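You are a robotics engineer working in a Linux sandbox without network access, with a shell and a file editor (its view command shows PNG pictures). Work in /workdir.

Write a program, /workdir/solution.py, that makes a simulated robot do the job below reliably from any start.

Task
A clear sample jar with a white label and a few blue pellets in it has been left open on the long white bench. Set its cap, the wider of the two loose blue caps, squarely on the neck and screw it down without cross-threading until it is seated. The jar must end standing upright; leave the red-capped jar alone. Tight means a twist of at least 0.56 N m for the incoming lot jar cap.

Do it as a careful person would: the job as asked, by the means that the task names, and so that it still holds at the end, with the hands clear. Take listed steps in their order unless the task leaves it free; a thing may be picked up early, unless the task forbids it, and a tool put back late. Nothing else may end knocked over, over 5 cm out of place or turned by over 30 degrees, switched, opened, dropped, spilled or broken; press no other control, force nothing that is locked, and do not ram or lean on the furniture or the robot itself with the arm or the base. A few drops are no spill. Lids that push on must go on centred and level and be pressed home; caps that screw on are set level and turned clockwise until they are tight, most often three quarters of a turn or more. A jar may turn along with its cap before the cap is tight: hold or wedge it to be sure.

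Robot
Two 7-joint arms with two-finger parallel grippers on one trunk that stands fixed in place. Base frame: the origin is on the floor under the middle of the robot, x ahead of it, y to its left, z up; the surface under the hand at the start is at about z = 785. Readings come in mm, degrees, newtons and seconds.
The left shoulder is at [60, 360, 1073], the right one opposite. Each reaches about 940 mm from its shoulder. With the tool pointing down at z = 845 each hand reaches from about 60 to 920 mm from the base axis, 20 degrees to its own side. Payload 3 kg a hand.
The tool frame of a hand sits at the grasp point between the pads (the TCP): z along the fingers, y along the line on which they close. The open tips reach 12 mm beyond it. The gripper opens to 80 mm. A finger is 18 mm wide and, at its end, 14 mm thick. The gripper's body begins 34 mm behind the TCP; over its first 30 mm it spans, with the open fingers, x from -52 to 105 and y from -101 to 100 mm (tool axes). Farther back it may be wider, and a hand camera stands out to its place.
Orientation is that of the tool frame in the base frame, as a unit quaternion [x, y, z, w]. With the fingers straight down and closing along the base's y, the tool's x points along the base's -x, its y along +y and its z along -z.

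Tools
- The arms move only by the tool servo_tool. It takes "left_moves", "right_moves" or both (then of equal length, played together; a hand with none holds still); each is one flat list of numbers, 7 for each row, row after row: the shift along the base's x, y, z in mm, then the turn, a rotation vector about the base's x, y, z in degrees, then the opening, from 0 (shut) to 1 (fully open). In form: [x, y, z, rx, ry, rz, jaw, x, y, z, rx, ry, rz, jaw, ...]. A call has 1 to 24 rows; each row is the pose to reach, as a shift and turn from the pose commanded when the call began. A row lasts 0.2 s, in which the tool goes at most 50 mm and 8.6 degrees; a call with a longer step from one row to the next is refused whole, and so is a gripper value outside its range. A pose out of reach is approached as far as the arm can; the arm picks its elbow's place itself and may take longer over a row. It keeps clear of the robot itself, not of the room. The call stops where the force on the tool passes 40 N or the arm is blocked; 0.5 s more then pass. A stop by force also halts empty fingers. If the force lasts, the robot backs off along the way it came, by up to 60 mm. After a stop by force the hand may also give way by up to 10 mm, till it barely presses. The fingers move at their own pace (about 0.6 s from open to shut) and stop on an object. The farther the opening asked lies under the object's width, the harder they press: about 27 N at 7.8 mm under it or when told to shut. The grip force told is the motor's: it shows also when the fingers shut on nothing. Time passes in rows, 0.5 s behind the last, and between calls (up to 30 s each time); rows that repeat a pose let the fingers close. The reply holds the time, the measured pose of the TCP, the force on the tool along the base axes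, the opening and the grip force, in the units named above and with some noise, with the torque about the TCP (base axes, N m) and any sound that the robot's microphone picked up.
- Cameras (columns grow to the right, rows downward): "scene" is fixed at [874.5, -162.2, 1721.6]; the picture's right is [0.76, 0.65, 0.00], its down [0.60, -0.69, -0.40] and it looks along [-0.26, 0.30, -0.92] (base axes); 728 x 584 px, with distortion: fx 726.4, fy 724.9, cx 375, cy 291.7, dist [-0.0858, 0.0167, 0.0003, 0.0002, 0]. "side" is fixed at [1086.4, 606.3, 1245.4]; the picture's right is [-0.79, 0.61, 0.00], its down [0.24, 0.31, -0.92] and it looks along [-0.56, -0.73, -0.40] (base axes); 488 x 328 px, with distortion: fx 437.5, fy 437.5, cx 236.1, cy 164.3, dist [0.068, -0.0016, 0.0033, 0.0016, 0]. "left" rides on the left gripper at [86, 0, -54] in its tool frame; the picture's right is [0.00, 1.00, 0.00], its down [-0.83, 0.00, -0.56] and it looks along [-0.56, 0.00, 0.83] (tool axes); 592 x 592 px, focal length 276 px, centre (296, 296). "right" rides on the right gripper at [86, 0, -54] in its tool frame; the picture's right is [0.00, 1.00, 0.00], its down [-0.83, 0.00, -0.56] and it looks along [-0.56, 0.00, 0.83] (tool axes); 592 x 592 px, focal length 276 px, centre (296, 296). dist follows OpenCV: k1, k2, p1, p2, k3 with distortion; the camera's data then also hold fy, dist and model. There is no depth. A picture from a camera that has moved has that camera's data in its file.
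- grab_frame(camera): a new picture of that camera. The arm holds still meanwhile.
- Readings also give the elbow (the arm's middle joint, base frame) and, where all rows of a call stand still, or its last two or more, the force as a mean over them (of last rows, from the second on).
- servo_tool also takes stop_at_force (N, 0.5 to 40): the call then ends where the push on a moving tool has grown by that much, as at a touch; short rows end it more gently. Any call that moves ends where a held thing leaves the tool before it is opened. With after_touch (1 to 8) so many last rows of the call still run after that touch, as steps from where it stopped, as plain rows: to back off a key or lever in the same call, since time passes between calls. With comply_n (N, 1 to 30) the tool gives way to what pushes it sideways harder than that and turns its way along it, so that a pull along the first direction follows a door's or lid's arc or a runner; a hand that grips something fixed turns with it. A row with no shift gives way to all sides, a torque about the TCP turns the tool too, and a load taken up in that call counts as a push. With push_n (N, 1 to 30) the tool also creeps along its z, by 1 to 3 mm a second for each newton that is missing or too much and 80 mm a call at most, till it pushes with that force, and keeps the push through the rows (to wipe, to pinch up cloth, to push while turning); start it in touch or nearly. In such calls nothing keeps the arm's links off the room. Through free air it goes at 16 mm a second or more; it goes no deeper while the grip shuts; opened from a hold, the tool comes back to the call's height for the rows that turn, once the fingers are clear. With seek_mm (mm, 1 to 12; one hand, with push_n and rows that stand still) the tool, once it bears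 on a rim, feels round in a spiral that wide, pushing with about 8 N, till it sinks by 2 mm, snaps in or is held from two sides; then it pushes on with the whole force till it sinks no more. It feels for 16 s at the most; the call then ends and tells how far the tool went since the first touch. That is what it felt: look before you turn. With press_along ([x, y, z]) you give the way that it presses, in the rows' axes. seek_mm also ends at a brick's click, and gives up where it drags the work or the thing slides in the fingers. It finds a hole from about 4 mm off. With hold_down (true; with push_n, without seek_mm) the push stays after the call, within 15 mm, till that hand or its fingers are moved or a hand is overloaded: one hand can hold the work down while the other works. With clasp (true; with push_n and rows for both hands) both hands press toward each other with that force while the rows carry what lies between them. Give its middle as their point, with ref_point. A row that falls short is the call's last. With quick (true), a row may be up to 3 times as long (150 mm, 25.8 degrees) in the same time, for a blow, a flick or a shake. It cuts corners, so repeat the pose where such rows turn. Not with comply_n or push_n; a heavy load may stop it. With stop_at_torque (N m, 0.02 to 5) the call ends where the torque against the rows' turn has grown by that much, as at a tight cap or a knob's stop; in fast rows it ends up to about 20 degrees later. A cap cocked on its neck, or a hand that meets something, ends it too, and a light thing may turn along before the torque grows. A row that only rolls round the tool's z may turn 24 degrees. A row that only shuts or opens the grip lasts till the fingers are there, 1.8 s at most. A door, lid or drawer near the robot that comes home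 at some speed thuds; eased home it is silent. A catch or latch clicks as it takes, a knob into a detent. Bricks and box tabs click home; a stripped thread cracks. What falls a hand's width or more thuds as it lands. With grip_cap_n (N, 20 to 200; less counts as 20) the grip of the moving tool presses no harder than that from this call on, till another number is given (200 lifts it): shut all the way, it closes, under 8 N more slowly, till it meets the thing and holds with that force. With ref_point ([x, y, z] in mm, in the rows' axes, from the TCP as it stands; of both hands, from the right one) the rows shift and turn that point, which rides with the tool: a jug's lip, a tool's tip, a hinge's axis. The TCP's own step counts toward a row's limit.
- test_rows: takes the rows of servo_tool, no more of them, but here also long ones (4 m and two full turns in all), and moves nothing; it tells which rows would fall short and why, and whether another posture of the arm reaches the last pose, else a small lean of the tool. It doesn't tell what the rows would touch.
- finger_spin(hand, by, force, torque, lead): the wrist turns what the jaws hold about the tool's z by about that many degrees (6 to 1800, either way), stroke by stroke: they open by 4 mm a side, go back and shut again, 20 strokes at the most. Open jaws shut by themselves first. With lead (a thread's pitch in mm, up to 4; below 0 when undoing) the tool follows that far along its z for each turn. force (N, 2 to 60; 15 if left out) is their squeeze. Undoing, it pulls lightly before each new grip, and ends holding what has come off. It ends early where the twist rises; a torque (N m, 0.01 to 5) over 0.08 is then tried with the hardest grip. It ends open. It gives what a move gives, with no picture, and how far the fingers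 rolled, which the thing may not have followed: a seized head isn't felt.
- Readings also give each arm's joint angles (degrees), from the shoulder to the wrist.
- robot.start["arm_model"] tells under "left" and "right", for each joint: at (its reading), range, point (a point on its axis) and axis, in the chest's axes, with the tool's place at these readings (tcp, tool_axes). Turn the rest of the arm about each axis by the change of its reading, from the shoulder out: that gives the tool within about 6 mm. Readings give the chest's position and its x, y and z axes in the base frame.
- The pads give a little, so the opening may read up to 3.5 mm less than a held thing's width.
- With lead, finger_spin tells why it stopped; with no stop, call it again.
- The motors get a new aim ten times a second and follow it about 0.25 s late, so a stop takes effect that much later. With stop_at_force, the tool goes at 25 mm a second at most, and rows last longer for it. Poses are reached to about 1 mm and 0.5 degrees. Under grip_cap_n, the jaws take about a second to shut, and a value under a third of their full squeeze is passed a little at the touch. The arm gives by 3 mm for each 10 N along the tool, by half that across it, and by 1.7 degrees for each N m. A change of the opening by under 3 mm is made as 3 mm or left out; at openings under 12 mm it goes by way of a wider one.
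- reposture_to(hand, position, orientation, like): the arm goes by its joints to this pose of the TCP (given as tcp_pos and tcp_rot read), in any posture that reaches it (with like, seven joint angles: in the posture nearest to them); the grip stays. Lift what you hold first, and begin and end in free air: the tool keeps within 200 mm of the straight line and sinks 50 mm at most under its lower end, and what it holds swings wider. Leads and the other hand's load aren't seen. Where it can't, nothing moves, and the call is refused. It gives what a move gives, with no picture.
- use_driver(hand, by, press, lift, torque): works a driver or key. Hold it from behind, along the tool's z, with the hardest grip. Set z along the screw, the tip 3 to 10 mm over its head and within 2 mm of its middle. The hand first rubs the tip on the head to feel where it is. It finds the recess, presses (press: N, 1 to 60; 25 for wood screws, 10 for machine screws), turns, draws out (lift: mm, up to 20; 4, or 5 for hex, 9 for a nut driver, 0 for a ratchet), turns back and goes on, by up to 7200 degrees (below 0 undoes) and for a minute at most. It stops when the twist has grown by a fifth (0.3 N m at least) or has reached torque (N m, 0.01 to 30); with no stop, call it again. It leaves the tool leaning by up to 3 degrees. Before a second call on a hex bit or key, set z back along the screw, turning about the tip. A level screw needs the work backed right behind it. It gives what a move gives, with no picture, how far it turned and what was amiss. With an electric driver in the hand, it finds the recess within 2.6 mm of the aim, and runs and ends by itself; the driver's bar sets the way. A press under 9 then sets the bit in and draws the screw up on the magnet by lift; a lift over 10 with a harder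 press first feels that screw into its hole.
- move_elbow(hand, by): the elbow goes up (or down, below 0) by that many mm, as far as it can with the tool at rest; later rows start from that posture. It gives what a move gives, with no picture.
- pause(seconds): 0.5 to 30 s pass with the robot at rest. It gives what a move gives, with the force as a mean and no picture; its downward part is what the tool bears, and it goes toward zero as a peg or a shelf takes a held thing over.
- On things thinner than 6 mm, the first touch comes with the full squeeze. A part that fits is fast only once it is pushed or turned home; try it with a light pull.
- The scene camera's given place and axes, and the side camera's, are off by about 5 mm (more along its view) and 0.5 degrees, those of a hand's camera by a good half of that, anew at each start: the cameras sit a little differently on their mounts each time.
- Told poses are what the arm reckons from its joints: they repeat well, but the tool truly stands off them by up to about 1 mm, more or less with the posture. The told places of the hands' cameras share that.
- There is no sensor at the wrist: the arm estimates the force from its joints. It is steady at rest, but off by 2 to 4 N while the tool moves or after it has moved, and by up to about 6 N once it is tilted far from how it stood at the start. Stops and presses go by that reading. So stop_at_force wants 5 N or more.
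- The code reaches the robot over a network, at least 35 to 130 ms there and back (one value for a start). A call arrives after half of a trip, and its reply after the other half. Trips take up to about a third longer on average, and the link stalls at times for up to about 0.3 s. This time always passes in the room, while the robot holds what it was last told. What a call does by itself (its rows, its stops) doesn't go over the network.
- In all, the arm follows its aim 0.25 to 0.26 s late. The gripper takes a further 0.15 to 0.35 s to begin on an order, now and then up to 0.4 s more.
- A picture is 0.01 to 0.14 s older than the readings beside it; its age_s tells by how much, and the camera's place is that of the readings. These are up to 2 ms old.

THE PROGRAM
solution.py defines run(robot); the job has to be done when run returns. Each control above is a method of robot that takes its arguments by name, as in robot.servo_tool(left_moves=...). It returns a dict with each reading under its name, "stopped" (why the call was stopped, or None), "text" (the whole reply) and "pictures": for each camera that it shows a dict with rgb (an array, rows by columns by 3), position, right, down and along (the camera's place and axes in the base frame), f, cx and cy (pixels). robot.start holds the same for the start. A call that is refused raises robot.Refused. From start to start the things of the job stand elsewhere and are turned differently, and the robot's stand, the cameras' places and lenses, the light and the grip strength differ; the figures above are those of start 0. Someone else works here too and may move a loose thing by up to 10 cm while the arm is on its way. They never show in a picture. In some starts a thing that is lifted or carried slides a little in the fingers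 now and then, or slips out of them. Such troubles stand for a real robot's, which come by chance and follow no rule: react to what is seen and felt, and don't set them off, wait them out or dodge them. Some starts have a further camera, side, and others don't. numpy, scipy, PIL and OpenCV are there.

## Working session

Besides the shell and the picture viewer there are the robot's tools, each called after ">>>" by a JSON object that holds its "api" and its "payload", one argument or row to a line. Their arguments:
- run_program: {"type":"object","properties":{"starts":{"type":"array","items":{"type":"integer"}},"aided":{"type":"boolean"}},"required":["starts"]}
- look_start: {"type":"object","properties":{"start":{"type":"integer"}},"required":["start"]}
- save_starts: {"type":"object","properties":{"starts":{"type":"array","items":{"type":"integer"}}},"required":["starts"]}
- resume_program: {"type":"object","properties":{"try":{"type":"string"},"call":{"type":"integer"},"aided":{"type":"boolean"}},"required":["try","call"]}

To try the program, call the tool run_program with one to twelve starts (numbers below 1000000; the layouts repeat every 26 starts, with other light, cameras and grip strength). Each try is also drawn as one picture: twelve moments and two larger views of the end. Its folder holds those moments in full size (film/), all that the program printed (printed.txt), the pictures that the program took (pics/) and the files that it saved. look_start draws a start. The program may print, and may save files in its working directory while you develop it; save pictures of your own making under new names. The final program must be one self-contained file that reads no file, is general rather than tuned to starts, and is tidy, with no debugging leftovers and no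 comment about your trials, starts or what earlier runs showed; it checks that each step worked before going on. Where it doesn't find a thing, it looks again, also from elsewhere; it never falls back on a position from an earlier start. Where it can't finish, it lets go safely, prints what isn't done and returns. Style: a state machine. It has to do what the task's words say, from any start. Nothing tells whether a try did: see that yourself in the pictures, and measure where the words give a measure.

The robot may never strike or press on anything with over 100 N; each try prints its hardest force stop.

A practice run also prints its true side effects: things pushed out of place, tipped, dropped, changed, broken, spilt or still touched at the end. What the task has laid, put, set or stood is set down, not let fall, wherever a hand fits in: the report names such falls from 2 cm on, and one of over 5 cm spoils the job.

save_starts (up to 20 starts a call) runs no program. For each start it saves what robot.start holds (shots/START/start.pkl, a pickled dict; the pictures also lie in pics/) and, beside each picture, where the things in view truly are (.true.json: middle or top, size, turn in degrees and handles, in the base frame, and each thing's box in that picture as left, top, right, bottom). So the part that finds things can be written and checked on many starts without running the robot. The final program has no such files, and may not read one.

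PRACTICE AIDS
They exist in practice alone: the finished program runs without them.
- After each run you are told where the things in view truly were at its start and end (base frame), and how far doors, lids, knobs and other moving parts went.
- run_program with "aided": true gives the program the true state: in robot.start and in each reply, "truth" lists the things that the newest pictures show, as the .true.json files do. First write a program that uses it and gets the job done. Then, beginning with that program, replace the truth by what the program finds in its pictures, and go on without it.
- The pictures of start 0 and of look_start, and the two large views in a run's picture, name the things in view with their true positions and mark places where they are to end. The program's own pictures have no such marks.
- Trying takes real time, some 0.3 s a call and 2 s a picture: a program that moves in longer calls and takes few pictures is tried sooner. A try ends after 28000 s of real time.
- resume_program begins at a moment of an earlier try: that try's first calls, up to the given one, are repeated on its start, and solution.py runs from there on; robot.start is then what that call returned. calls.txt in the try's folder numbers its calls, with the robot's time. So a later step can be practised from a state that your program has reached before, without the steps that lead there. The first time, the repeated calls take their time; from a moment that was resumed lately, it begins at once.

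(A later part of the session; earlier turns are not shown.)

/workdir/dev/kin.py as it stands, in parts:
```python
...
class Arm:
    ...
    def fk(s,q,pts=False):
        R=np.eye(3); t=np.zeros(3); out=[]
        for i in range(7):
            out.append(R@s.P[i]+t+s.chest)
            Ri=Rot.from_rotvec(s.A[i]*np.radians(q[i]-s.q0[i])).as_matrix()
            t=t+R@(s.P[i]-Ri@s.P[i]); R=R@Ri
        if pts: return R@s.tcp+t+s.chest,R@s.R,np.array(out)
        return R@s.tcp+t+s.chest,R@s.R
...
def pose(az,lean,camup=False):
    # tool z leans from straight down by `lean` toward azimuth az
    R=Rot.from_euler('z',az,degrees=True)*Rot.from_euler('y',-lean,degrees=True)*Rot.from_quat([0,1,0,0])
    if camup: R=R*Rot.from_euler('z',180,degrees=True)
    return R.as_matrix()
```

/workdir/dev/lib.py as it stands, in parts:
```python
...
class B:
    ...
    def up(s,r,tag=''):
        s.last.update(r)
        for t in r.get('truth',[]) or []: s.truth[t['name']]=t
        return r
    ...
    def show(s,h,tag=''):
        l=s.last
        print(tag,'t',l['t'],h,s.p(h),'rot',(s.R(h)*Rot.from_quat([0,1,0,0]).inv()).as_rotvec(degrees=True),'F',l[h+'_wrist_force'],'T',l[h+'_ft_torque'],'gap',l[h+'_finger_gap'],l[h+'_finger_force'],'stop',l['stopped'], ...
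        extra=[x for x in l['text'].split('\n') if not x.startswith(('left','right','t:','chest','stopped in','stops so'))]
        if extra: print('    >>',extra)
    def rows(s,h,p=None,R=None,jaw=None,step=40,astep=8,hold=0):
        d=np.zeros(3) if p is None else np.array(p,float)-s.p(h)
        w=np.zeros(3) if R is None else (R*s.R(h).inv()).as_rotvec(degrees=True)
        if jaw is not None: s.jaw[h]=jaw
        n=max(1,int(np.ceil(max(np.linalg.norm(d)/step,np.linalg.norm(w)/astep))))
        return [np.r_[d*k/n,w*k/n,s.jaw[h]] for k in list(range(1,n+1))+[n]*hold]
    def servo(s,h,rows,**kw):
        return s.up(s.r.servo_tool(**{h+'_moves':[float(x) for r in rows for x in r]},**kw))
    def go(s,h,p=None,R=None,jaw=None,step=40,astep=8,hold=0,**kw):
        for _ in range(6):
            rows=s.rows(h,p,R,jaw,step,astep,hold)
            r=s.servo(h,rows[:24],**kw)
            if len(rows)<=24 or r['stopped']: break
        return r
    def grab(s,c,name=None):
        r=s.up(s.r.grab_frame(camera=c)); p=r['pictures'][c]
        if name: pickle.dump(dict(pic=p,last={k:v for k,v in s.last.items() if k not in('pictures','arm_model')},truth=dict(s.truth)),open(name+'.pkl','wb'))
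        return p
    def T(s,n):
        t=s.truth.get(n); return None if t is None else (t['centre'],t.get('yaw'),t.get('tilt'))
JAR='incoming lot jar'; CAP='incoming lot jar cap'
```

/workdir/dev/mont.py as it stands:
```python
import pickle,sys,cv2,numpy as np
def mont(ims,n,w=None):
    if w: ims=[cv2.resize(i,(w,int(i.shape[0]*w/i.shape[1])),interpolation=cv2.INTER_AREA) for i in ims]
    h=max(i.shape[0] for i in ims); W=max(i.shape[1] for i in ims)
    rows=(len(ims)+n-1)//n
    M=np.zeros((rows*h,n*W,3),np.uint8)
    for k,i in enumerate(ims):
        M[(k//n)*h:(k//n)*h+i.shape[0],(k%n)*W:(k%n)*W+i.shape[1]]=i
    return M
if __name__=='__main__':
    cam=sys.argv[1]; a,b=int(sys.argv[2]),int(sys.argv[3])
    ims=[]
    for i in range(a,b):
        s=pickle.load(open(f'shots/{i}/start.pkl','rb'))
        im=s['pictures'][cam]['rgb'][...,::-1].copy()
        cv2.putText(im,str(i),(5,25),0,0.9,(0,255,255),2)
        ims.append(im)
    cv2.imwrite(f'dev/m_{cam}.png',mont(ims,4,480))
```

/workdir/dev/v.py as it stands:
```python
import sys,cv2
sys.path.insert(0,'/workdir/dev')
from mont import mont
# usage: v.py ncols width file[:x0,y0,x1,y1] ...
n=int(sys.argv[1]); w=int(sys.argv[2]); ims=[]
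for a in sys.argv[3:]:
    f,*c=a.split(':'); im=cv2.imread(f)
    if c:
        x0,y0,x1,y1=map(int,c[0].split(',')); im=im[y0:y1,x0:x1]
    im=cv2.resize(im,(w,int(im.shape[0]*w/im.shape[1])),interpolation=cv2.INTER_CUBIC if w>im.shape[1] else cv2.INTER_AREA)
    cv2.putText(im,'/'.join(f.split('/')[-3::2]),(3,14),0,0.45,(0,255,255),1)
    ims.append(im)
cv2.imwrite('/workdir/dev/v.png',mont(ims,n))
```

```bash
cd /workdir; head -12 runs/005_start11/printed.txt | cut -c1-170; cat > /tmp/t.py <<'E'
import sys; sys.path.insert(0,'dev')
from kin import *
np.set_printoptions(precision=0,suppress=True,linewidth=200)
s=pickle.load(open('shots/0/start.pkl','rb'))
L=Arm(s,'left'); Rr=Arm(s,'right')
print(Rr.rng)
def best(A,p,R,seeds):
    mid=A.rng.mean(1); half=(A.rng[:,1]-A.rng[:,0])/2
    out=[]
    for q in seeds:
        def f(x):
            a,b=A.fk(x)
            return np.r_[a-p,Rot.from_matrix(b@R.T).as_rotvec()*300,1.0*((x-mid)/half)**4]
        r=least_squares(f,np.array(q,float),bounds=(A.rng[:,0],A.rng[:,1]),max_nfev=60)
        out.append((r.cost,r.x,np.linalg.norm(r.fun[:6])))
    return min(out,key=lambda o:o[0])[1:]
for p in [(725,0,835),(725,-80,835),(725,60,835),(920,107,835),(832,-60,835),(839,161,835)]:
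  for az in (-40,-50,-60,-75,-90,-105):
        R=pose(az,75,True)
        q,e=best(L,np.array(p),R,[[-3,52,29,96,100,41,16]])
        _,_,P=L.fk(q,True)
        if e<1: print(p,az,q,'margin',round(np.min(np.minimum(q-L.rng[:,0],L.rng[:,1]-q))),'elbow',P[3],'wrist',P[4])
for p in [(725,0,867),(725,60,867)]:
  for az in (30,60,90,120,150):
        R=pose(az,40)
        q,e=best(Rr,np.array(p),R,[[20,50,10,70,-10,60,-30]])
        _,_,P=Rr.fk(q,True)
        print(p,az,q,round(e,1),'margin',round(np.min(np.minimum(q-Rr.rng[:,0],Rr.rng[:,1]-q))),'elbow',P[3],'wrist',P[4])
E
python3 /tmp/t.py
```

```text
open t 25.3 right [722.5   7.8 867.8] rot [  -0.13   -0.26 -102.09] F [-0.7, -3.0, 0.2] T [0.39, -0.15, 0.03] gap 72.5 0.0 stop None q [48.3, 56.0, -29.7, 68.8, 27.5, 62.
back t 27.8 right [722.1   7.4 867.8] rot [-0.    0.26 98.51] F [-0.5, -0.1, -0.1] T [0.14, -0.11, 0.07] gap 72.5 0.1 stop None q [26.2, 51.8, 4.2, 69.5, -4.0, 59.1, -67.
shut t 29.4 right [722.2   7.5 868.2] rot [ 0.13  0.26 98.03] F [-1.4, -0.6, 0.8] T [0.22, -0.23, 0.04] gap 55.2 32.2 stop None q [26.2, 51.8, 4.1, 69.6, -3.9, 59.0, -67.
turn t 30.8 right [723.1   7.9 867.9] rot [ 0.13  0.25 82.21] F [-0.4, -4.9, 9.8] T [0.14, 0.18, 0.12] gap 55.2 32.4 stop None q [27.9, 52.0, 1.7, 69.0, -1.5, 59.2, -52.5
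([723.0, 8.0, 867.0], 62.0, 0) ([723.0, 8.0, 828.0], 15.0, 0)
turn t 32.3 right [723.2   8.  867.7] rot [ 0.36  0.12 66.08] F [-0.6, -3.0, 11.3] T [0.01, 0.08, 0.04] gap 55.2 31.7 stop None q [29.5, 51.9, -0.8, 69.2, 1.1, 58.9, -37.
([723.0, 8.0, 867.0], 46.0, 0) ([723.0, 8.0, 828.0], 14.0, 0)
turn t 33.7 right [723.    7.9 867.6] rot [ 0.24  0.12 50.05] F [-2.9, -3.7, 9.1] T [0.31, -0.02, 0.1] gap 55.2 31.8 stop None q [31.3, 52.0, -3.4, 69.3, 3.4, 58.9, -22.6
([723.0, 8.0, 867.0], 30.0, 0) ([723.0, 8.0, 828.0], 12.0, 0)
turn t 35.2 right [722.9   8.8 867.5] rot [ 0.23  0.12 34.08] F [-3.4, -3.3, 12.3] T [0.24, -0.18, 0.09] gap 55.2 32.1 stop None q [33.0, 52.2, -5.9, 69.1, 5.7, 59.0, -7.
([723.0, 9.0, 866.0], 14.0, 0) ([723.0, 8.0, 828.0], 11.0, 0)
turn t 36.7 right [722.6   9.9 867.4] rot [ 0.35  0.   18.3 ] F [-4.8, -1.1, 8.9] T [0.45, -0.47, 0.08] gap 55.2 32.2 stop None q [34.7, 52.3, -8.4, 69.3, 8.2, 58.9, 7.1]
[[-164.  164.]
 [ -99.   99.]
 [-164.  164.]
 [   6.  174.]
 [-164.  164.]
 [ -33.  179.]
 [-209.  119.]]
(725, 0, 835) -40 [-10.  58.  42.  94. 157.  29. -20.] margin 7 elbow [ 366.  358. 1186.] wrist [608. 138. 968.]
(725, 0, 835) -50 [-11.  59.  43.  92. 136.  25.  -5.] margin 28 elbow [ 368.  361. 1182.] wrist [617. 140. 973.]
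(725, 0, 835) -60 [-11.  60.  43.  92. 112.  26.  13.] margin 39 elbow [ 369.  364. 1180.] wrist [619. 144. 971.]
(725, 0, 835) -75 [-4. 56. 30. 90. 91. 41. 35.] margin 43 elbow [ 364.  338. 1189.] wrist [630. 162. 959.]
(725, 0, 835) -90 [ 1. 59. 22. 81. 76. 57. 45.] margin 40 elbow [ 370.  324. 1170.] wrist [663. 184. 948.]
(725, 0, 835) -105 [ 8. 66. 11. 65. 69. 76. 52.] margin 33 elbow [ 377.  301. 1127.] wrist [707. 197. 941.]
(725, -80, 835) -50 [  3.  61.  37.  81. 143.  24.  -4.] margin 21 elbow [ 366.  294. 1166.] wrist [616.  60. 973.]
(725, -80, 835) -60 [  1.  63.  40.  81. 118.  23.  13.] margin 36 elbow [ 370.  303. 1158.] wrist [619.  64. 971.]
(725, -80, 835) -75 [ 7. 60. 28. 81. 95. 38. 37.] margin 39 elbow [ 364.  285. 1166.] wrist [627.  82. 957.]
(725, -80, 835) -90 [10. 64. 20. 72. 79. 53. 49.] margin 35 elbow [ 368.  277. 1144.] wrist [659. 105. 945.]
(725, -80, 835) -105 [10. 74. 21. 54. 62. 69. 58.] margin 25 elbow [ 375.  274. 1088.] wrist [701. 121. 933.]
(725, 60, 835) -40 [-14.  53.  39. 101. 150.  32. -12.] margin 14 elbow [ 355.  380. 1211.] wrist [600. 188. 972.]
(725, 60, 835) -50 [-20.  58.  46.  98. 129.  27.  -2.] margin 35 elbow [ 361.  405. 1192.] wrist [613. 198. 974.]
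(725, 60, 835) -60 [-16.  55.  40.  98. 109.  31.  17.] margin 44 elbow [ 359.  391. 1201.] wrist [614. 202. 970.]
(725, 60, 835) -75 [-10.  54.  30.  95.  88.  45.  34.] margin 45 elbow [ 360.  372. 1201.] wrist [630. 222. 959.]
(725, 60, 835) -90 [-4. 56. 20. 86. 75. 61. 44.] margin 43 elbow [ 367.  352. 1183.] wrist [664. 243. 950.]
(725, 60, 835) -105 [ 5. 63.  6. 70. 70. 81. 48.] margin 36 elbow [ 377.  322. 1143.] wrist [709. 256. 945.]
(920, 107, 835) -40 [  9.  78.  15.  43. 107.  23.  48.] margin 21 elbow [ 378.  286. 1062.] wrist [736. 175. 945.]
(920, 107, 835) -50 [ 9. 79.  9. 42. 98. 34. 59.] margin 20 elbow [ 379.  294. 1054.] wrist [742. 203. 933.]
(920, 107, 835) -60 [-1. 94. 50. 27. 37. 38. 76.] margin 5 elbow [ 373.  304. 1000.] wrist [749. 233. 910.]
(832, -60, 835) -40 [ 14.  76.  31.  46. 137.  11.   9.] margin 23 elbow [ 364.  240. 1078.] wrist [687.  44. 973.]
(832, -60, 835) -50 [ 14.  74.  27.  52. 112.  18.  33.] margin 25 elbow [ 365.  245. 1090.] wrist [679.  48. 960.]
(832, -60, 835) -60 [12. 74. 26. 53. 93. 27. 47.] margin 25 elbow [ 369.  254. 1088.] wrist [684.  68. 946.]
(832, -60, 835) -75 [17. 79. 12. 43. 84. 47. 62.] margin 20 elbow [ 367.  250. 1056.] wrist [708. 103. 929.]
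(839, 161, 835) -40 [-16.  63.  38.  79. 120.  23.  14.] margin 36 elbow [ 373.  399. 1157.] wrist [690. 260. 971.]
(839, 161, 835) -50 [-12.  61.  29.  80. 103.  33.  31.] margin 38 elbow [ 372.  384. 1165.] wrist [688. 270. 961.]
(839, 161, 835) -60 [-9. 61. 22. 77. 92. 43. 42.] margin 38 elbow [ 374.  376. 1159.] wrist [697. 290. 952.]
(839, 161, 835) -75 [-2. 66.  9. 66. 83. 62. 52.] margin 33 elbow [ 382.  360. 1130.] wrist [724. 323. 941.]
(839, 161, 835) -90 [-2. 81.  7. 38. 70. 80. 63.] margin 18 elbow [ 385.  360. 1041.] wrist [761. 351. 928.]
(725, 0, 867) 30 [ 17.  45.   6.  98. -54.  -3.  45.] 0.0 margin 30 elbow [ 326. -269. 1239.] wrist [ 599. -144.  986.]
(725, 0, 867) 60 [ 12.  44.  21.  97.  47.  12. -81.] 0.0 margin 45 elbow [ 324. -276. 1245.] wrist [ 578.  -81. 1017.]
(725, 0, 867) 90 [  6.  49.  23.  86.  35.  38. -97.] 0.0 margin 50 elbow [ 343. -300. 1224.] wrist [ 638. -125. 1033.]
(725, 0, 867) 120 [  14.   59.    9.   61.   33.   72. -114.] 0.0 margin 40 elbow [ 360. -270. 1166.] wrist [ 708. -132. 1049.]
(725, 0, 867) 150 [  12.   79.   33.   27.    0.   98. -124.] 27.5 margin 20 elbow [ 368. -252. 1066.] wrist [ 738. -122. 1058.]
(725, 60, 867) 30 [ 23.  49.   5.  91. -48.   1.  43.] 0.0 margin 34 elbow [ 324. -238. 1221.] wrist [597. -83. 984.]
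(725, 60, 867) 60 [ 21.  48.  15.  89.  45.  13. -74.] 0.0 margin 46 elbow [ 320. -235. 1225.] wrist [ 576.  -29. 1010.]
(725, 60, 867) 90 [ 15.  52.  17.  79.  37.  39. -93.] 0.0 margin 47 elbow [ 341. -259. 1204.] wrist [ 637.  -69. 1029.]
(725, 60, 867) 120 [  21.   67.    5.   47.   37.   75. -109.] 0.0 margin 32 elbow [ 358. -236. 1123.] wrist [ 708.  -78. 1044.]
(725, 60, 867) 150 [  15.   79.   34.   27.    0.   94. -121.] 44.9 margin 20 elbow [ 360. -231. 1065.] wrist [ 721.  -76. 1055.]
```

```bash
cd /workdir; cat > dev/e4.py <<'E'
def run(robot):
    b=B(robot)
    b.jaw['right']=0
    b.servo('right',[[0,0,8,0,0,0,0]]*2); b.show('right','unload')
    b.servo('right',[[0,0,0,0,0,0,1]]*4); b.show('right','open'); b.jaw['right']=1
    b.go('right',b.p('right')+[0,0,70]); 
    b.go('right',[700,-80,980],pose(0,0))
    b.grab('right'); jar=np.array(b.truth[JAR]['centre']); print(b.T(CAP),b.T(JAR))
    Rr=pose(120,40); zr=Rr.apply([0,0,1])
    b.go('right',np.array([jar[0],jar[1],867])-zr*120,Rr); b.show('right','ready')
    RL=pose(-75,75,True); z=RL.apply([0,0,1]); g=np.array([jar[0],jar[1],834])-z*6
    b.go('left',b.p('left')*[1,1,0]+[0,0,1050],pose(90,0)); b.show('left','yaw')
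    b.go('left',g-z*80+[0,0,80],RL); b.show('left','high')
    b.go('left',g-z*80,RL); b.show('left','pre'); b.grab('left','l0')
    b.go('left',g,RL,step=10,stop_at_force=10); b.show('left','in'); b.grab('left','l1')
    b.go('left',jaw=0,hold=2); b.show('left','shut'); b.grab('left','l2'); print(b.T(CAP),b.T(JAR))
    b.grab('right','r0'); b.grab('side')
    jar=np.array(b.truth[JAR]['centre'])
    gr=np.array([jar[0],jar[1],868])-zr*3
    print(robot.test_rows(right_moves=[float(x) for r in b.rows('right',gr,Rr,step=20) for x in r])['text'])
    b.go('right',gr,Rr,step=10,stop_at_force=10); b.show('right','in'); b.grab('right','r1'); b.grab('side'); b.grab('scene')
    b.go('right',jaw=0,hold=2); b.show('right','shut'); b.grab('right'); print(b.T(CAP),b.T(JAR))
E
cat dev/lib.py dev/e4.py > solution.py; tail -2 runs/005_start11/calls.txt; head -3 runs/005_start11/calls.txt
```

```text
55 48.5 s grab_frame
56 48.6 s grab_frame
1 1.4 s servo_tool
2 4.4 s servo_tool
3 5.5 s servo_tool
```

>>> {"api": "resume_program", "payload": {
  "try": "005_start11",
  "call": 56,
  "aided": true
}}

```text
start 11: the program ran to its end; ended at 81 s after 23 calls; force stops 0; side effects: lot jar is still touched; lot jar/cap is still touched; picture: runs/006_start11/film.png
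truly, at the start (base frame, mm): incoming lot jar middle [722.0, 7.0, 827.0], turned 35.0 degrees; incoming lot jar cap middle [730.0, -100.0, 792.0], turned -90.0 degrees; retain jar cap middle [845.0, -435.0, 856.0], turned -90.0 degrees; retain jar middle [845.0, -435.0, 822.0], turned -90.0 degrees; gloss meter button middle [930.0, -120.0, 859.0], slid to -0.0 (shut 0.0, open 4.0); colour meter power switch middle [955.0, -233.0, 829.0], turned to -0.0 degrees (shut 0.0, open 24.0)
truly, at the end (base frame, mm): incoming lot jar middle [727.0, 10.0, 828.0], turned -118.0 degrees; incoming lot jar cap middle [727.0, 10.0, 866.0], turned -130.0 degrees; gauge top drawer middle [757.0, -30.0, 666.0], slid to 0.0 (shut 0.0, open 410.0); gloss meter button middle [930.0, -120.0, 859.0], slid to -0.0 (shut 0.0, open 4.0); gloss meter middle [930.0, -120.0, 820.0], turned -90.0 degrees; test block middle [975.0, 80.0, 791.0], turned 96.0 degrees; test block middle [975.0, 140.0, 791.0], turned 78.0 degrees; sample cup middle [1020.0, -10.0, 821.0], turned -90.0 degrees; test block middle [975.0, 200.0, 791.0], turned 60.0 degrees; gauge third drawer middle [755.0, -30.0, 522.0], slid to 0.0 (shut 0.0, open 410.0); colour meter power switch middle [955.0, -233.0, 829.0], turned to -0.0 degrees (shut 0.0, open 24.0); white reference tile middle [1030.0, -120.0, 789.0], turned -90.0 degrees; test plaque middle [1060.0, 100.0, 787.0], turned -75.0 degrees; lab spatula middle [1150.0, -10.0, 791.0], turned -2.0 degrees; stepped colour chip middle [1130.0, -120.0, 787.0], turned -82.0 degrees; colour meter start button middle [956.0, -376.0, 830.0], slid to -0.0 (shut 0.0, open 4.0)
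truly, parts that move: gloss meter button slides from 0 (shut) to 4 (open) mm: -0 at the start, -0 to -0 on the way, -0 at the end; colour meter power switch turns from 0 (shut) to 24 (open) degrees: -0 at the start, -0 to -0 on the way, -0 at the end; gauge top drawer slides from 0 (shut) to 410 (open) mm: 0 at the start, 0 to 0 on the way, 0 at the end; gauge third drawer slides from 0 (shut) to 410 (open) mm: 0 at the start, 0 to 0 on the way, 0 at the end; hardness tester power switch turns from 0 (shut) to 24 (open) degrees: -0 at the start, -0 to -0 on the way, -0 at the end; colour meter start button slides from 0 (shut) to 4 (open) mm: -0 at the start, -0 to -0 on the way, -0 at the end
unload t 49.6 right [725.    9.4 866.9] rot [   0.94   -0.27 -110.11] F [2.1, -1.0, 16.3] T [0.38, -0.43, -0.02] gap 55.2 31.9 stop None q [59.6, 65.3, -51.8, 67.0, 50.1, 68.5, 118.9]
open t 51.8 right [725.7   9.6 867.1] rot [   0.94   -0.13 -110.11] F [-1.9, -2.7, 1.2] T [0.31, -0.31, -0.05] gap 80.0 0.1 stop None q [59.4, 65.3, -51.7, 66.7, 49.9, 68.6, 119.0]
([726.0, 9.0, 866.0], -130.0, 0) ([726.0, 9.0, 827.0], -118.0, 0)
ready t 60.0 right [764.9 -57.7 959. ] rot [ 41.43 -23.87 114.32] F [-1.7, -0.5, 2.3] T [-0.01, -0.4, -0.02] gap 80.0 0.2 stop None q [19.4, 62.0, -14.0, 42.3, 49.6, 92.4, -114.0]
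yaw t 63.0 left [ 476.6  349.4 1049.7] rot [-0.13  0.13 90.32] F [-0.7, 2.2, 2.4] T [-0.08, -0.09, 0.18] gap 80.0 0.1 stop None q [-9.8, -21.6, 10.7, 144.3, 4.9, 57.1, 87.8]
high t 65.6 left [704.   89.  936.8] rot [-67.35  51.59  87.43] F [1.6, 2.4, 0.2] T [-0.15, 0.17, -0.21] gap 80.0 0.1 stop None q [-2.7, 34.1, 16.5, 106.5, 94.3, 55.0, 40.3]
pre t 66.7 left [704.7  89.1 857.1] rot [-67.66  51.34  87.75] F [1.7, 2.4, 1.0] T [-0.27, 0.23, -0.23] gap 80.0 0.1 stop None q [-2.4, 43.9, 16.1, 102.7, 96.4, 54.7, 33.1]
in t 70.6 left [724.1  15.  834.1] rot [-67.31  51.81  88.11] F [2.8, 2.9, 1.1] T [-0.34, 0.14, -0.42] gap 80.0 0.1 stop None q [3.9, 52.3, 17.9, 91.5, 98.1, 48.9, 35.1]
shut t 72.8 left [724.2  15.2 834.4] rot [-67.31  51.81  88.11] F [2.7, 3.0, 1.1] T [-0.33, 0.12, -0.42] gap 53.6 31.5 stop None q [3.9, 52.2, 18.0, 91.6, 98.1, 48.9, 35.0]
([726.0, 10.0, 866.0], -130.0, 0) ([726.0, 10.0, 828.0], -118.0, 0)
every row is in reach
in t 78.3 right [726.8   8.5 869.9] rot [ 41.56 -23.73 114.14] F [-2.8, -1.3, 1.1] T [0.24, -0.46, -0.11] gap 80.0 0.0 stop None q [27.8, 61.1, -14.3, 56.9, 53.0, 79.3, -118.4]
shut t 80.9 right [727.3   8.4 869.9] rot [ 41.26 -24.   114.23] F [-3.2, -2.1, 1.4] T [0.06, -0.41, -0.25] gap 55.2 32.4 stop None q [27.9, 60.9, -14.3, 57.3, 52.9, 78.8, -118.7]
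([727.0, 10.0, 866.0], -130.0, 0) ([727.0, 10.0, 828.0], -118.0, 0)
```

```bash
cd /workdir; P=runs/006_start11/pics; ls $P | grep png | tr '\n' ' '; python3 dev/v.py 3 500 $(ls $P/*left.png | tail -3 | sed -n '1p;3p') $(ls $P/*right.png | tail -3 | head -2) $(ls $P/*side.png | tail -1):60,100,360,328 $(ls $P/*scene.png | tail -1):150,250,650,584; tail -2 runs/006_start11/calls.txt
```

```text
067_side.png 073_right.png 080_left.png 083_left.png 085_left.png 086_right.png 087_side.png 091_right.png 092_side.png 093_scene.png 095_right.png 78 80.9 s servo_tool
79 81.0 s grab_frame
```

View /workdir/dev/v.png

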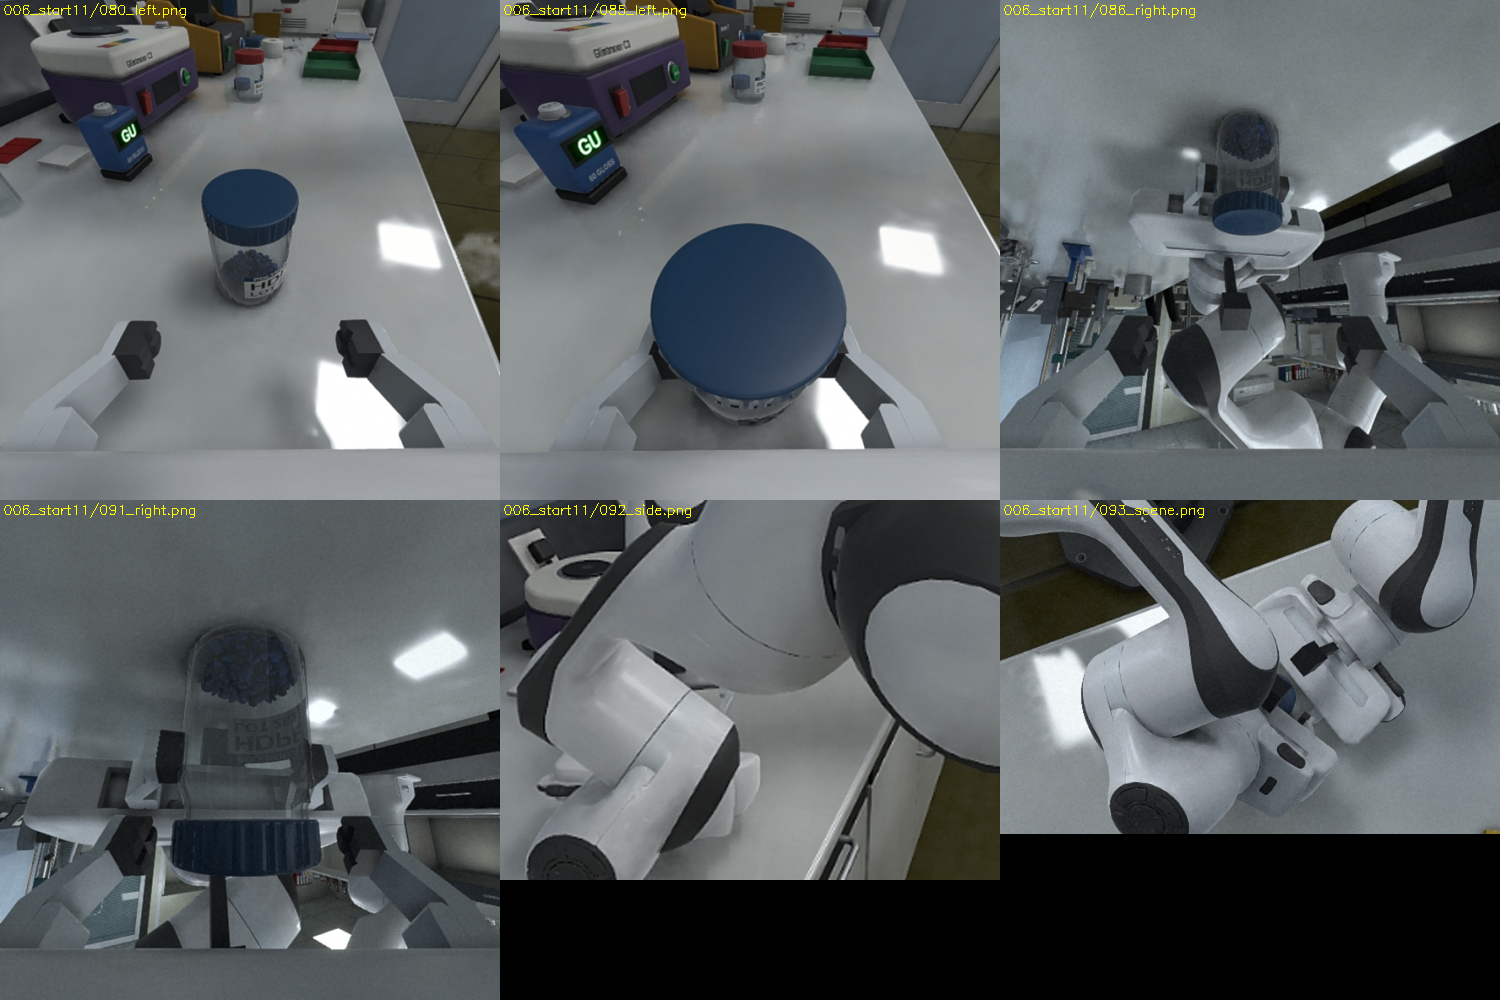

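```bash
cd /workdir; cat > dev/e5.py <<'E'
def run(robot):
    b=B(robot)
    b.jaw={'left':0,'right':0}
    z=b.R('right').apply([0,0,1])
    for k in range(17):
        r=b.servo('right',[[0,0,0,0,0,-1.5,0],[0,0,0,0,0,-3,0]]+[[0,0,0,0,0,-3,0]]*3,ref_point=[float(x) for x in z*4]) if k else b.up(robot.pause(seconds=1))
        b.grab('right'); l=b.last
        x=b.R('right').apply([0,0,1]); xl=b.R('left').apply([0,0,1])
        print(k,b.p('right'),'az %.1f %.1f'%(np.degrees(np.arctan2(x[1],x[0])),np.degrees(np.arctan2(xl[1],xl[0]))),'FR',r['right_wrist_force'],'TR',r['right_ft_torque'],'FL',r['left_wrist_force'],'TL',r['left_ft_torque'],b.T(CAP),b.T(JAR)[1:],[x for x in r['text'].split('\n') if not x.startswith(('left','right','t:','chest'))])
    print(r['text'])
E
cat dev/lib.py dev/e5.py > solution.py
```

```text
(no output)
```

>>> {"api": "resume_program", "payload": {
  "try": "006_start11",
  "call": 79,
  "aided": true
}}

```text
start 11: the program ran to its end; ended at 110 s after 34 calls; force stops 0; side effects: lot jar is still touched; lot jar/cap is still touched; picture: runs/007_start11/film.png
truly, at the start (base frame, mm): incoming lot jar middle [722.0, 7.0, 827.0], turned 35.0 degrees; incoming lot jar cap middle [730.0, -100.0, 792.0], turned -90.0 degrees; retain jar cap middle [845.0, -435.0, 856.0], turned -90.0 degrees; retain jar middle [845.0, -435.0, 822.0], turned -90.0 degrees; gloss meter button middle [930.0, -120.0, 859.0], slid to -0.0 (shut 0.0, open 4.0); colour meter power switch middle [955.0, -233.0, 829.0], turned to -0.0 degrees (shut 0.0, open 24.0)
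truly, at the end (base frame, mm): incoming lot jar middle [726.0, 12.0, 828.0], turned -125.0 degrees; incoming lot jar cap middle [727.0, 12.0, 866.0], turned -160.0 degrees; gauge top drawer middle [757.0, -30.0, 666.0], slid to 0.0 (shut 0.0, open 410.0); gloss meter middle [930.0, -120.0, 820.0], turned -90.0 degrees; test block middle [975.0, 80.0, 791.0], turned 96.0 degrees; test block middle [975.0, 140.0, 791.0], turned 78.0 degrees; sample cup middle [1020.0, -10.0, 821.0], turned -90.0 degrees; test block middle [975.0, 200.0, 791.0], turned 60.0 degrees; gauge third drawer middle [755.0, -30.0, 522.0], slid to 0.0 (shut 0.0, open 410.0); white reference tile middle [1030.0, -120.0, 789.0], turned -90.0 degrees; test plaque middle [1060.0, 100.0, 787.0], turned -75.0 degrees; test plaque middle [1060.0, 180.0, 787.0], turned -75.0 degrees; lab spatula middle [1150.0, -10.0, 791.0], turned -2.0 degrees; stepped colour chip middle [1130.0, -120.0, 787.0], turned -82.0 degrees; test plaque middle [1150.0, 100.0, 787.0], turned -80.0 degrees; hardness tester power switch middle [1030.0, 309.0, 974.0], turned to -0.0 degrees (shut 0.0, open 24.0)
truly, parts that move: gloss meter button slides from 0 (shut) to 4 (open) mm: -0 at the start, -0 to -0 on the way, -0 at the end; colour meter power switch turns from 0 (shut) to 24 (open) degrees: -0 at the start, -0 to -0 on the way, -0 at the end; gauge top drawer slides from 0 (shut) to 410 (open) mm: 0 at the start, 0 to 0 on the way, 0 at the end; gauge third drawer slides from 0 (shut) to 410 (open) mm: 0 at the start, 0 to 0 on the way, 0 at the end; hardness tester power switch turns from 0 (shut) to 24 (open) degrees: -0 at the start, -0 to -0 on the way, -0 at the end
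0.41, 0.7] FL [-0.2, 2.4, 2.9] TL [-0.29, 0.02, -1.47] ([725.0, 10.0, 866.0], -149.0, 0) (-122.0, 0) []
8 [726.    7.8 870.2] az 97.7 -76.7 FR [-1.5, 0.0, 1.6] TR [-0.07, -0.3, 0.9] FL [2.6, 1.8, 4.0] TL [-0.26, 0.1, -1.53] ([726.0, 9.0, 867.0], -152.0, 0) (-122.0, 0) []
9 [725.6   7.9 869.9] az 94.9 -76.6 FR [0.0, -0.5, 1.8] TR [-0.1, -0.25, 0.9] FL [0.1, 1.2, 3.9] TL [-0.18, 0.07, -1.35] ([725.0, 10.0, 866.0], -155.0, 0) (-122.0, 0) []
10 [725.8   7.5 870.2] az 91.8 -76.7 FR [-1.6, -0.4, 1.1] TR [-0.04, -0.19, 0.9] FL [1.5, 0.7, 3.3] TL [-0.24, 0.11, -1.26] ([726.0, 9.0, 866.0], -158.0, 0) (-123.0, 0) []
11 [726.    7.3 870.4] az 89.1 -76.5 FR [-3.0, -3.1, 1.2] TR [-0.03, -0.26, 0.7] FL [1.0, 2.4, 4.7] TL [-0.17, 0.16, -1.18] ([726.0, 10.0, 867.0], -157.0, 1) (-123.0, 0) []
12 [725.7   7.8 870.8] az 86.0 -76.6 FR [-3.2, -1.2, 0.9] TR [0.07, -0.22, 0.86] FL [1.5, 1.5, 4.8] TL [-0.26, 0.03, -1.21] ([726.0, 9.0, 867.0], -158.0, 0) (-123.0, 0) []
13 [725.7   6.9 870.6] az 82.9 -76.4 FR [-2.3, -2.8, 1.5] TR [0.02, -0.21, 0.72] FL [2.4, 4.0, 4.7] TL [-0.14, 0.19, -1.16] ([726.0, 10.0, 867.0], -157.0, 1) (-122.0, 1) []
14 [725.6   7.5 870.5] az 80.1 -76.8 FR [-3.7, -3.1, 1.8] TR [-0.08, -0.03, 1.08] FL [4.0, 4.5, 3.8] TL [-0.24, 0.09, -1.41] ([726.0, 11.0, 867.0], -160.0, 0) (-125.0, 0) []
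15 [725.4   7.  870.4] az 76.6 -76.3 FR [-3.2, -3.5, 1.9] TR [-0.06, -0.03, 0.81] FL [4.5, 5.4, 3.6] TL [-0.33, 0.19, -1.25] ([726.0, 12.0, 866.0], -160.0, 0) (-125.0, 0) []
16 [725.    6.3 870.5] az 73.4 -76.1 FR [-3.6, -3.4, 1.0] TR [-0.12, -0.09, 0.6] FL [6.6, 7.2, 3.0] TL [-0.52, 0.19, -1.28] ([727.0, 12.0, 866.0], -160.0, 1) (-125.0, 1) []
t: 109.9
left_tcp_pos: [724.8, 16.4, 834.6]
left_tcp_rot: [0.626, -0.487, 0.478, 0.377]
left_wrist_force: [6.6, 7.2, 3.0]
left_mean force: [6.23, 7.12, 3.06]
left_ft_torque: [-0.52, 0.19, -1.28]
left_finger_gap: 53.9
left_finger_force: 32.1
left_joint angles: [3.8, 52.5, 17.6, 91.0, 96.4, 50.0, 36.1]
left_elbow: [356.0, 315.0, 1202.9]
right_tcp_pos: [725.0, 6.3, 870.5]
right_tcp_rot: [-0.561, 0.754, 0.204, 0.273]
right_wrist_force: [-3.6, -3.4, 1.0]
right_mean force: [-3.54, -3.43, 1.05]
right_ft_torque: [-0.12, -0.09, 0.6]
right_finger_gap: 54.6
right_finger_force: 30.2
right_joint angles: [38.4, 44.9, -15.5, 89.7, 73.5, 38.7, -100.9]
right_elbow: [292.1, -203.9, 1241.1]
right joints allow a turn about the tool's z of: [220.0, -110.0]
chest position: [-0.1, -0.0, 1073.1]
chest axes: [[1.0, 0.0, 0.0], [0.0, 1.0, 0.0], [0.0, 0.0, 1.0]]
```

```bash
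cd /workdir; head -8 runs/007_start11/printed.txt | cut -c1-220
```

```text
0 [727.3   8.6 870. ] az 119.8 -74.9 FR [-3.4, -2.3, 1.3] TR [0.07, -0.4, -0.25] FL [1.2, 3.8, 2.5] TL [-0.31, 0.06, -0.22] ([726.0, 10.0, 866.0], -130.0, 0) (-118.0, 0) []
1 [726.6   7.8 870. ] az 117.6 -75.6 FR [-0.8, -2.1, 1.3] TR [0.09, -0.39, 0.23] FL [0.1, 4.0, 0.8] TL [-0.48, -0.04, -0.76] ([726.0, 9.0, 866.0], -132.0, 0) (-119.0, 0) []
2 [726.6   8.  870.3] az 114.9 -75.7 FR [-1.4, -1.3, 2.5] TR [-0.1, -0.59, 0.22] FL [0.3, 4.7, 1.8] TL [-0.49, 0.05, -0.85] ([726.0, 10.0, 867.0], -135.0, 0) (-119.0, 0) []
3 [726.5   7.6 870.2] az 111.9 -75.9 FR [-0.9, -2.1, 2.1] TR [0.11, -0.42, 0.33] FL [0.7, 3.8, 2.7] TL [-0.24, 0.18, -0.88] ([726.0, 9.0, 867.0], -138.0, 0) (-119.0, 0) []
4 [726.4   7.8 870.4] az 109.3 -76.1 FR [-0.8, -3.6, 0.7] TR [0.22, -0.36, 0.45] FL [0.5, 3.0, 3.5] TL [-0.17, 0.18, -0.94] ([726.0, 9.0, 867.0], -141.0, 0) (-120.0, 0) []
5 [726.    7.9 870. ] az 106.3 -76.4 FR [-0.6, -2.8, 1.4] TR [0.17, -0.36, 0.62] FL [0.0, 3.4, 2.4] TL [-0.15, 0.17, -1.02] ([725.0, 9.0, 866.0], -144.0, 0) (-120.0, 0) []
6 [726.3   7.9 870. ] az 103.4 -76.3 FR [-1.9, -2.8, 0.5] TR [0.18, -0.4, 0.73] FL [1.0, 4.0, 2.1] TL [-0.18, 0.25, -1.3] ([726.0, 10.0, 866.0], -146.0, 0) (-121.0, 0) []
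7 [725.8   7.8 870. ] az 100.8 -76.5 FR [-1.4, -0.3, 1.5] TR [0.0, -0.41, 0.7] FL [-0.2, 2.4, 2.9] TL [-0.29, 0.02, -1.47] ([725.0, 10.0, 866.0], -149.0, 0) (-122.0, 0) []
```

```bash
cd /workdir; cat > dev/e6.py <<'E'
def run(robot):
    b=B(robot); b.jaw['right']=0
    D=pose(90,0)
    for off in [(0,0),(3,0),(0,4),(-5,0),(0,-6),(8,0)]:
        b.grab('right'); jar=np.array(b.truth[JAR]['centre']); 
        b.go('right',[jar[0]+off[0],jar[1]+off[1],890],D); b.go('right',[jar[0]+off[0],jar[1]+off[1],890],D); b.grab('right'); print('OFF',off,b.T(CAP),b.T(JAR))
        b.servo('right',[[0,0,-1.5*(i+1),0,0,0,0] for i in range(14)],stop_at_force=6); b.grab('right'); print(b.p('right'),b.last['right_wrist_force'],(b.last['stopped'] or '')[:17],b.T(CAP),b.T(JAR))
        b.servo('right',[[0,0,0,0,0,0,0]]*5,push_n=6); b.grab('right'); print(b.p('right'),b.last['right_wrist_force'],b.T(CAP),b.T(JAR))
        b.servo('right',[[0,0,6*(i+1),0,0,0,0] for i in range(4)]); b.grab('right'); print('  up',b.p('right'),b.last['right_wrist_force'],b.T(CAP),b.T(JAR))
E
cat dev/lib.py dev/e6.py > solution.py; sed -n 7,12p runs/004_start11/calls.txt
```

```text
7 10.4 s servo_tool
8 10.4 s grab_frame
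9 11.6 s servo_tool
10 11.7 s grab_frame
11 15.1 s servo_tool
12 15.2 s grab_frame
```

>>> {"api": "resume_program", "payload": {
  "try": "004_start11",
  "call": 10,
  "aided": true
}}

```text
start 11: the program ran to its end; ended at 62 s after 60 calls; force stops 0; side effects: lot jar was pushed out of place; lot jar/cap is still touched; picture: runs/008_start11/film.png
truly, at the start (base frame, mm): incoming lot jar middle [722.0, 7.0, 827.0], turned 35.0 degrees; incoming lot jar cap middle [730.0, -100.0, 792.0], turned -90.0 degrees; retain jar cap middle [845.0, -435.0, 856.0], turned -90.0 degrees; retain jar middle [845.0, -435.0, 822.0], turned -90.0 degrees; gloss meter button middle [930.0, -120.0, 859.0], slid to -0.0 (shut 0.0, open 4.0); colour meter power switch middle [955.0, -233.0, 829.0], turned to -0.0 degrees (shut 0.0, open 24.0)
truly, at the end (base frame, mm): incoming lot jar middle [730.0, 4.0, 850.0], turned 35.0 degrees; incoming lot jar cap middle [730.0, 4.0, 892.0], turned -90.0 degrees; gauge top drawer middle [757.0, -30.0, 666.0], slid to 0.0 (shut 0.0, open 410.0); gloss meter button middle [930.0, -120.0, 859.0], slid to -0.0 (shut 0.0, open 4.0); gloss meter middle [930.0, -120.0, 820.0], turned -90.0 degrees; test block middle [975.0, 80.0, 791.0], turned 96.0 degrees; test block middle [975.0, 140.0, 791.0], turned 78.0 degrees; sample cup middle [1020.0, -10.0, 821.0], turned -90.0 degrees; test block middle [975.0, 200.0, 791.0], turned 60.0 degrees; colour meter power switch middle [955.0, -233.0, 829.0], turned to -0.0 degrees (shut 0.0, open 24.0); white reference tile middle [1030.0, -120.0, 789.0], turned -90.0 degrees; test plaque middle [1060.0, 100.0, 787.0], turned -75.0 degrees; gauge third drawer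 middle [755.0, -30.0, 522.0], slid to 0.0 (shut 0.0, open 410.0); test plaque middle [1060.0, 180.0, 787.0], turned -75.0 degrees; lab spatula middle [1150.0, -10.0, 791.0], turned -2.0 degrees; hardness tester power switch middle [1030.0, 309.0, 974.0], turned to -0.0 degrees (shut 0.0, open 24.0)
truly, parts that move: gloss meter button slides from 0 (shut) to 4 (open) mm: -0 at the start, -0 to -0 on the way, -0 at the end; colour meter power switch turns from 0 (shut) to 24 (open) degrees: -0 at the start, -0 to -0 on the way, -0 at the end; gauge top drawer slides from 0 (shut) to 410 (open) mm: 0 at the start, 0 to 0 on the way, 0 at the end; colour meter start button slides from 0 (shut) to 4 (open) mm: -0 at the start, -0 to -0 on the way, -0 at the end; colour meter calibrate button slides from 0 (shut) to 4 (open) mm: -0 at the start, -0 to -0 on the way, -0 at the end; gauge third drawer slides from 0 (shut) to 410 (open) mm: 0 at the start, 0 to 0 on the way, 0 at the end; hardness tester power switch turns from 0 (shut) to 24 (open) degrees: -0 at the start, -0 to -0 on the way, -0 at the end
OFF (0, 0) ([722.0, 8.0, 885.0], -90.0, 0) ([722.0, 7.0, 827.0], 35.0, 0)
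[722.    7.4 874.1] [0.9, -1.4, 0.9]  ([722.0, 8.0, 869.0], -90.0, 0) ([722.0, 8.0, 828.0], 35.0, 0)
[722.2   7.5 874. ] [-0.3, -2.2, 5.6] ([722.0, 8.0, 869.0], -90.0, 0) ([722.0, 8.0, 828.0], 35.0, 0)
  up [721.9   6.7 894.7] [0.2, -2.7, -1.1] ([722.0, 7.0, 890.0], -90.0, 0) ([722.0, 7.0, 848.0], 35.0, 0)
OFF (3, 0) ([725.0, 7.0, 885.0], -90.0, 0) ([725.0, 7.0, 844.0], 35.0, 0)
[725.8   7.3 874. ] [-0.7, -3.2, 0.5]  ([726.0, 8.0, 869.0], -90.0, 0) ([726.0, 8.0, 828.0], 35.0, 0)
[725.9   7.4 873.9] [-2.4, -3.9, 6.5] ([726.0, 8.0, 869.0], -90.0, 0) ([726.0, 8.0, 827.0], 35.0, 0)
  up [726.    6.9 894. ] [-1.6, -2.5, 1.0] ([726.0, 7.0, 889.0], -90.0, 0) ([726.0, 7.0, 848.0], 35.0, 0)
OFF (0, 4) ([727.0, 11.0, 885.0], -90.0, 0) ([727.0, 11.0, 844.0], 35.0, 0)
[727.3  11.2 873.8] [-2.3, -2.2, 1.3]  ([727.0, 12.0, 869.0], -90.0, 0) ([727.0, 12.0, 828.0], 35.0, 0)
[727.3  10.9 873.7] [-3.1, -2.4, 5.6] ([727.0, 11.0, 869.0], -90.0, 0) ([727.0, 11.0, 827.0], 35.0, 0)
  up [727.   10.1 894.9] [-2.3, -2.2, -0.5] ([727.0, 10.0, 890.0], -90.0, 0) ([727.0, 11.0, 848.0], 35.0, 0)
OFF (-5, 0) ([722.0, 11.0, 884.0], -90.0, 0) ([722.0, 11.0, 843.0], 35.0, 0)
[722.3  11.2 873.9] [-1.1, -2.6, 1.6]  ([722.0, 11.0, 869.0], -90.0, 0) ([722.0, 12.0, 828.0], 35.0, 0)
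[722.4  11.3 873.8] [-1.5, -2.8, 5.3] ([722.0, 12.0, 869.0], -90.0, 0) ([722.0, 12.0, 827.0], 35.0, 0)
  up [722.9  10.5 895. ] [-1.3, -3.3, 1.0] ([723.0, 11.0, 891.0], -90.0, 0) ([723.0, 11.0, 849.0], 35.0, 0)
OFF (0, -6) ([722.0, 5.0, 885.0], -90.0, 0) ([722.0, 5.0, 843.0], 35.0, 0)
[722.7   5.  873.9] [-1.3, -2.3, 1.9]  ([723.0, 5.0, 869.0], -90.0, 0) ([723.0, 5.0, 828.0], 35.0, 0)
[722.8   5.1 873.9] [-2.0, -2.7, 5.0] ([723.0, 5.0, 869.0], -90.0, 0) ([723.0, 5.0, 827.0], 35.0, 0)
  up [722.8   4.2 895.7] [-0.4, -0.4, -0.7] ([723.0, 5.0, 891.0], -90.0, 0) ([723.0, 5.0, 849.0], 35.0, 0)
OFF (8, 0) ([730.0, 5.0, 885.0], -90.0, 0) ([730.0, 5.0, 844.0], 35.0, 0)
[730.1   4.5 873.7] [-1.1, -0.9, 2.9]  ([730.0, 5.0, 869.0], -90.0, 0) ([730.0, 5.0, 828.0], 35.0, 0)
[730.2   4.5 873.7] [-1.7, -1.2, 5.3] ([730.0, 5.0, 869.0], -90.0, 0) ([730.0, 5.0, 828.0], 35.0, 0)
  up [730.    4.2 896.5] [-1.1, -1.9, 0.6] ([730.0, 4.0, 892.0], -90.0, 0) ([730.0, 4.0, 850.0], 35.0, 0)
```

```bash
cd /workdir; sed -i 's/for off in \[.*\]:/for off in [(10,0),(0,8),(-6,0),(0,-5),(4,0),(0,3),(-2,0)]:/' dev/e6.py
cat >> dev/e6.py <<'E'
        if b.truth[JAR]['centre'][2]>835: break
E
cat dev/lib.py dev/e6.py > solution.py
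```

```text
(no output)
```

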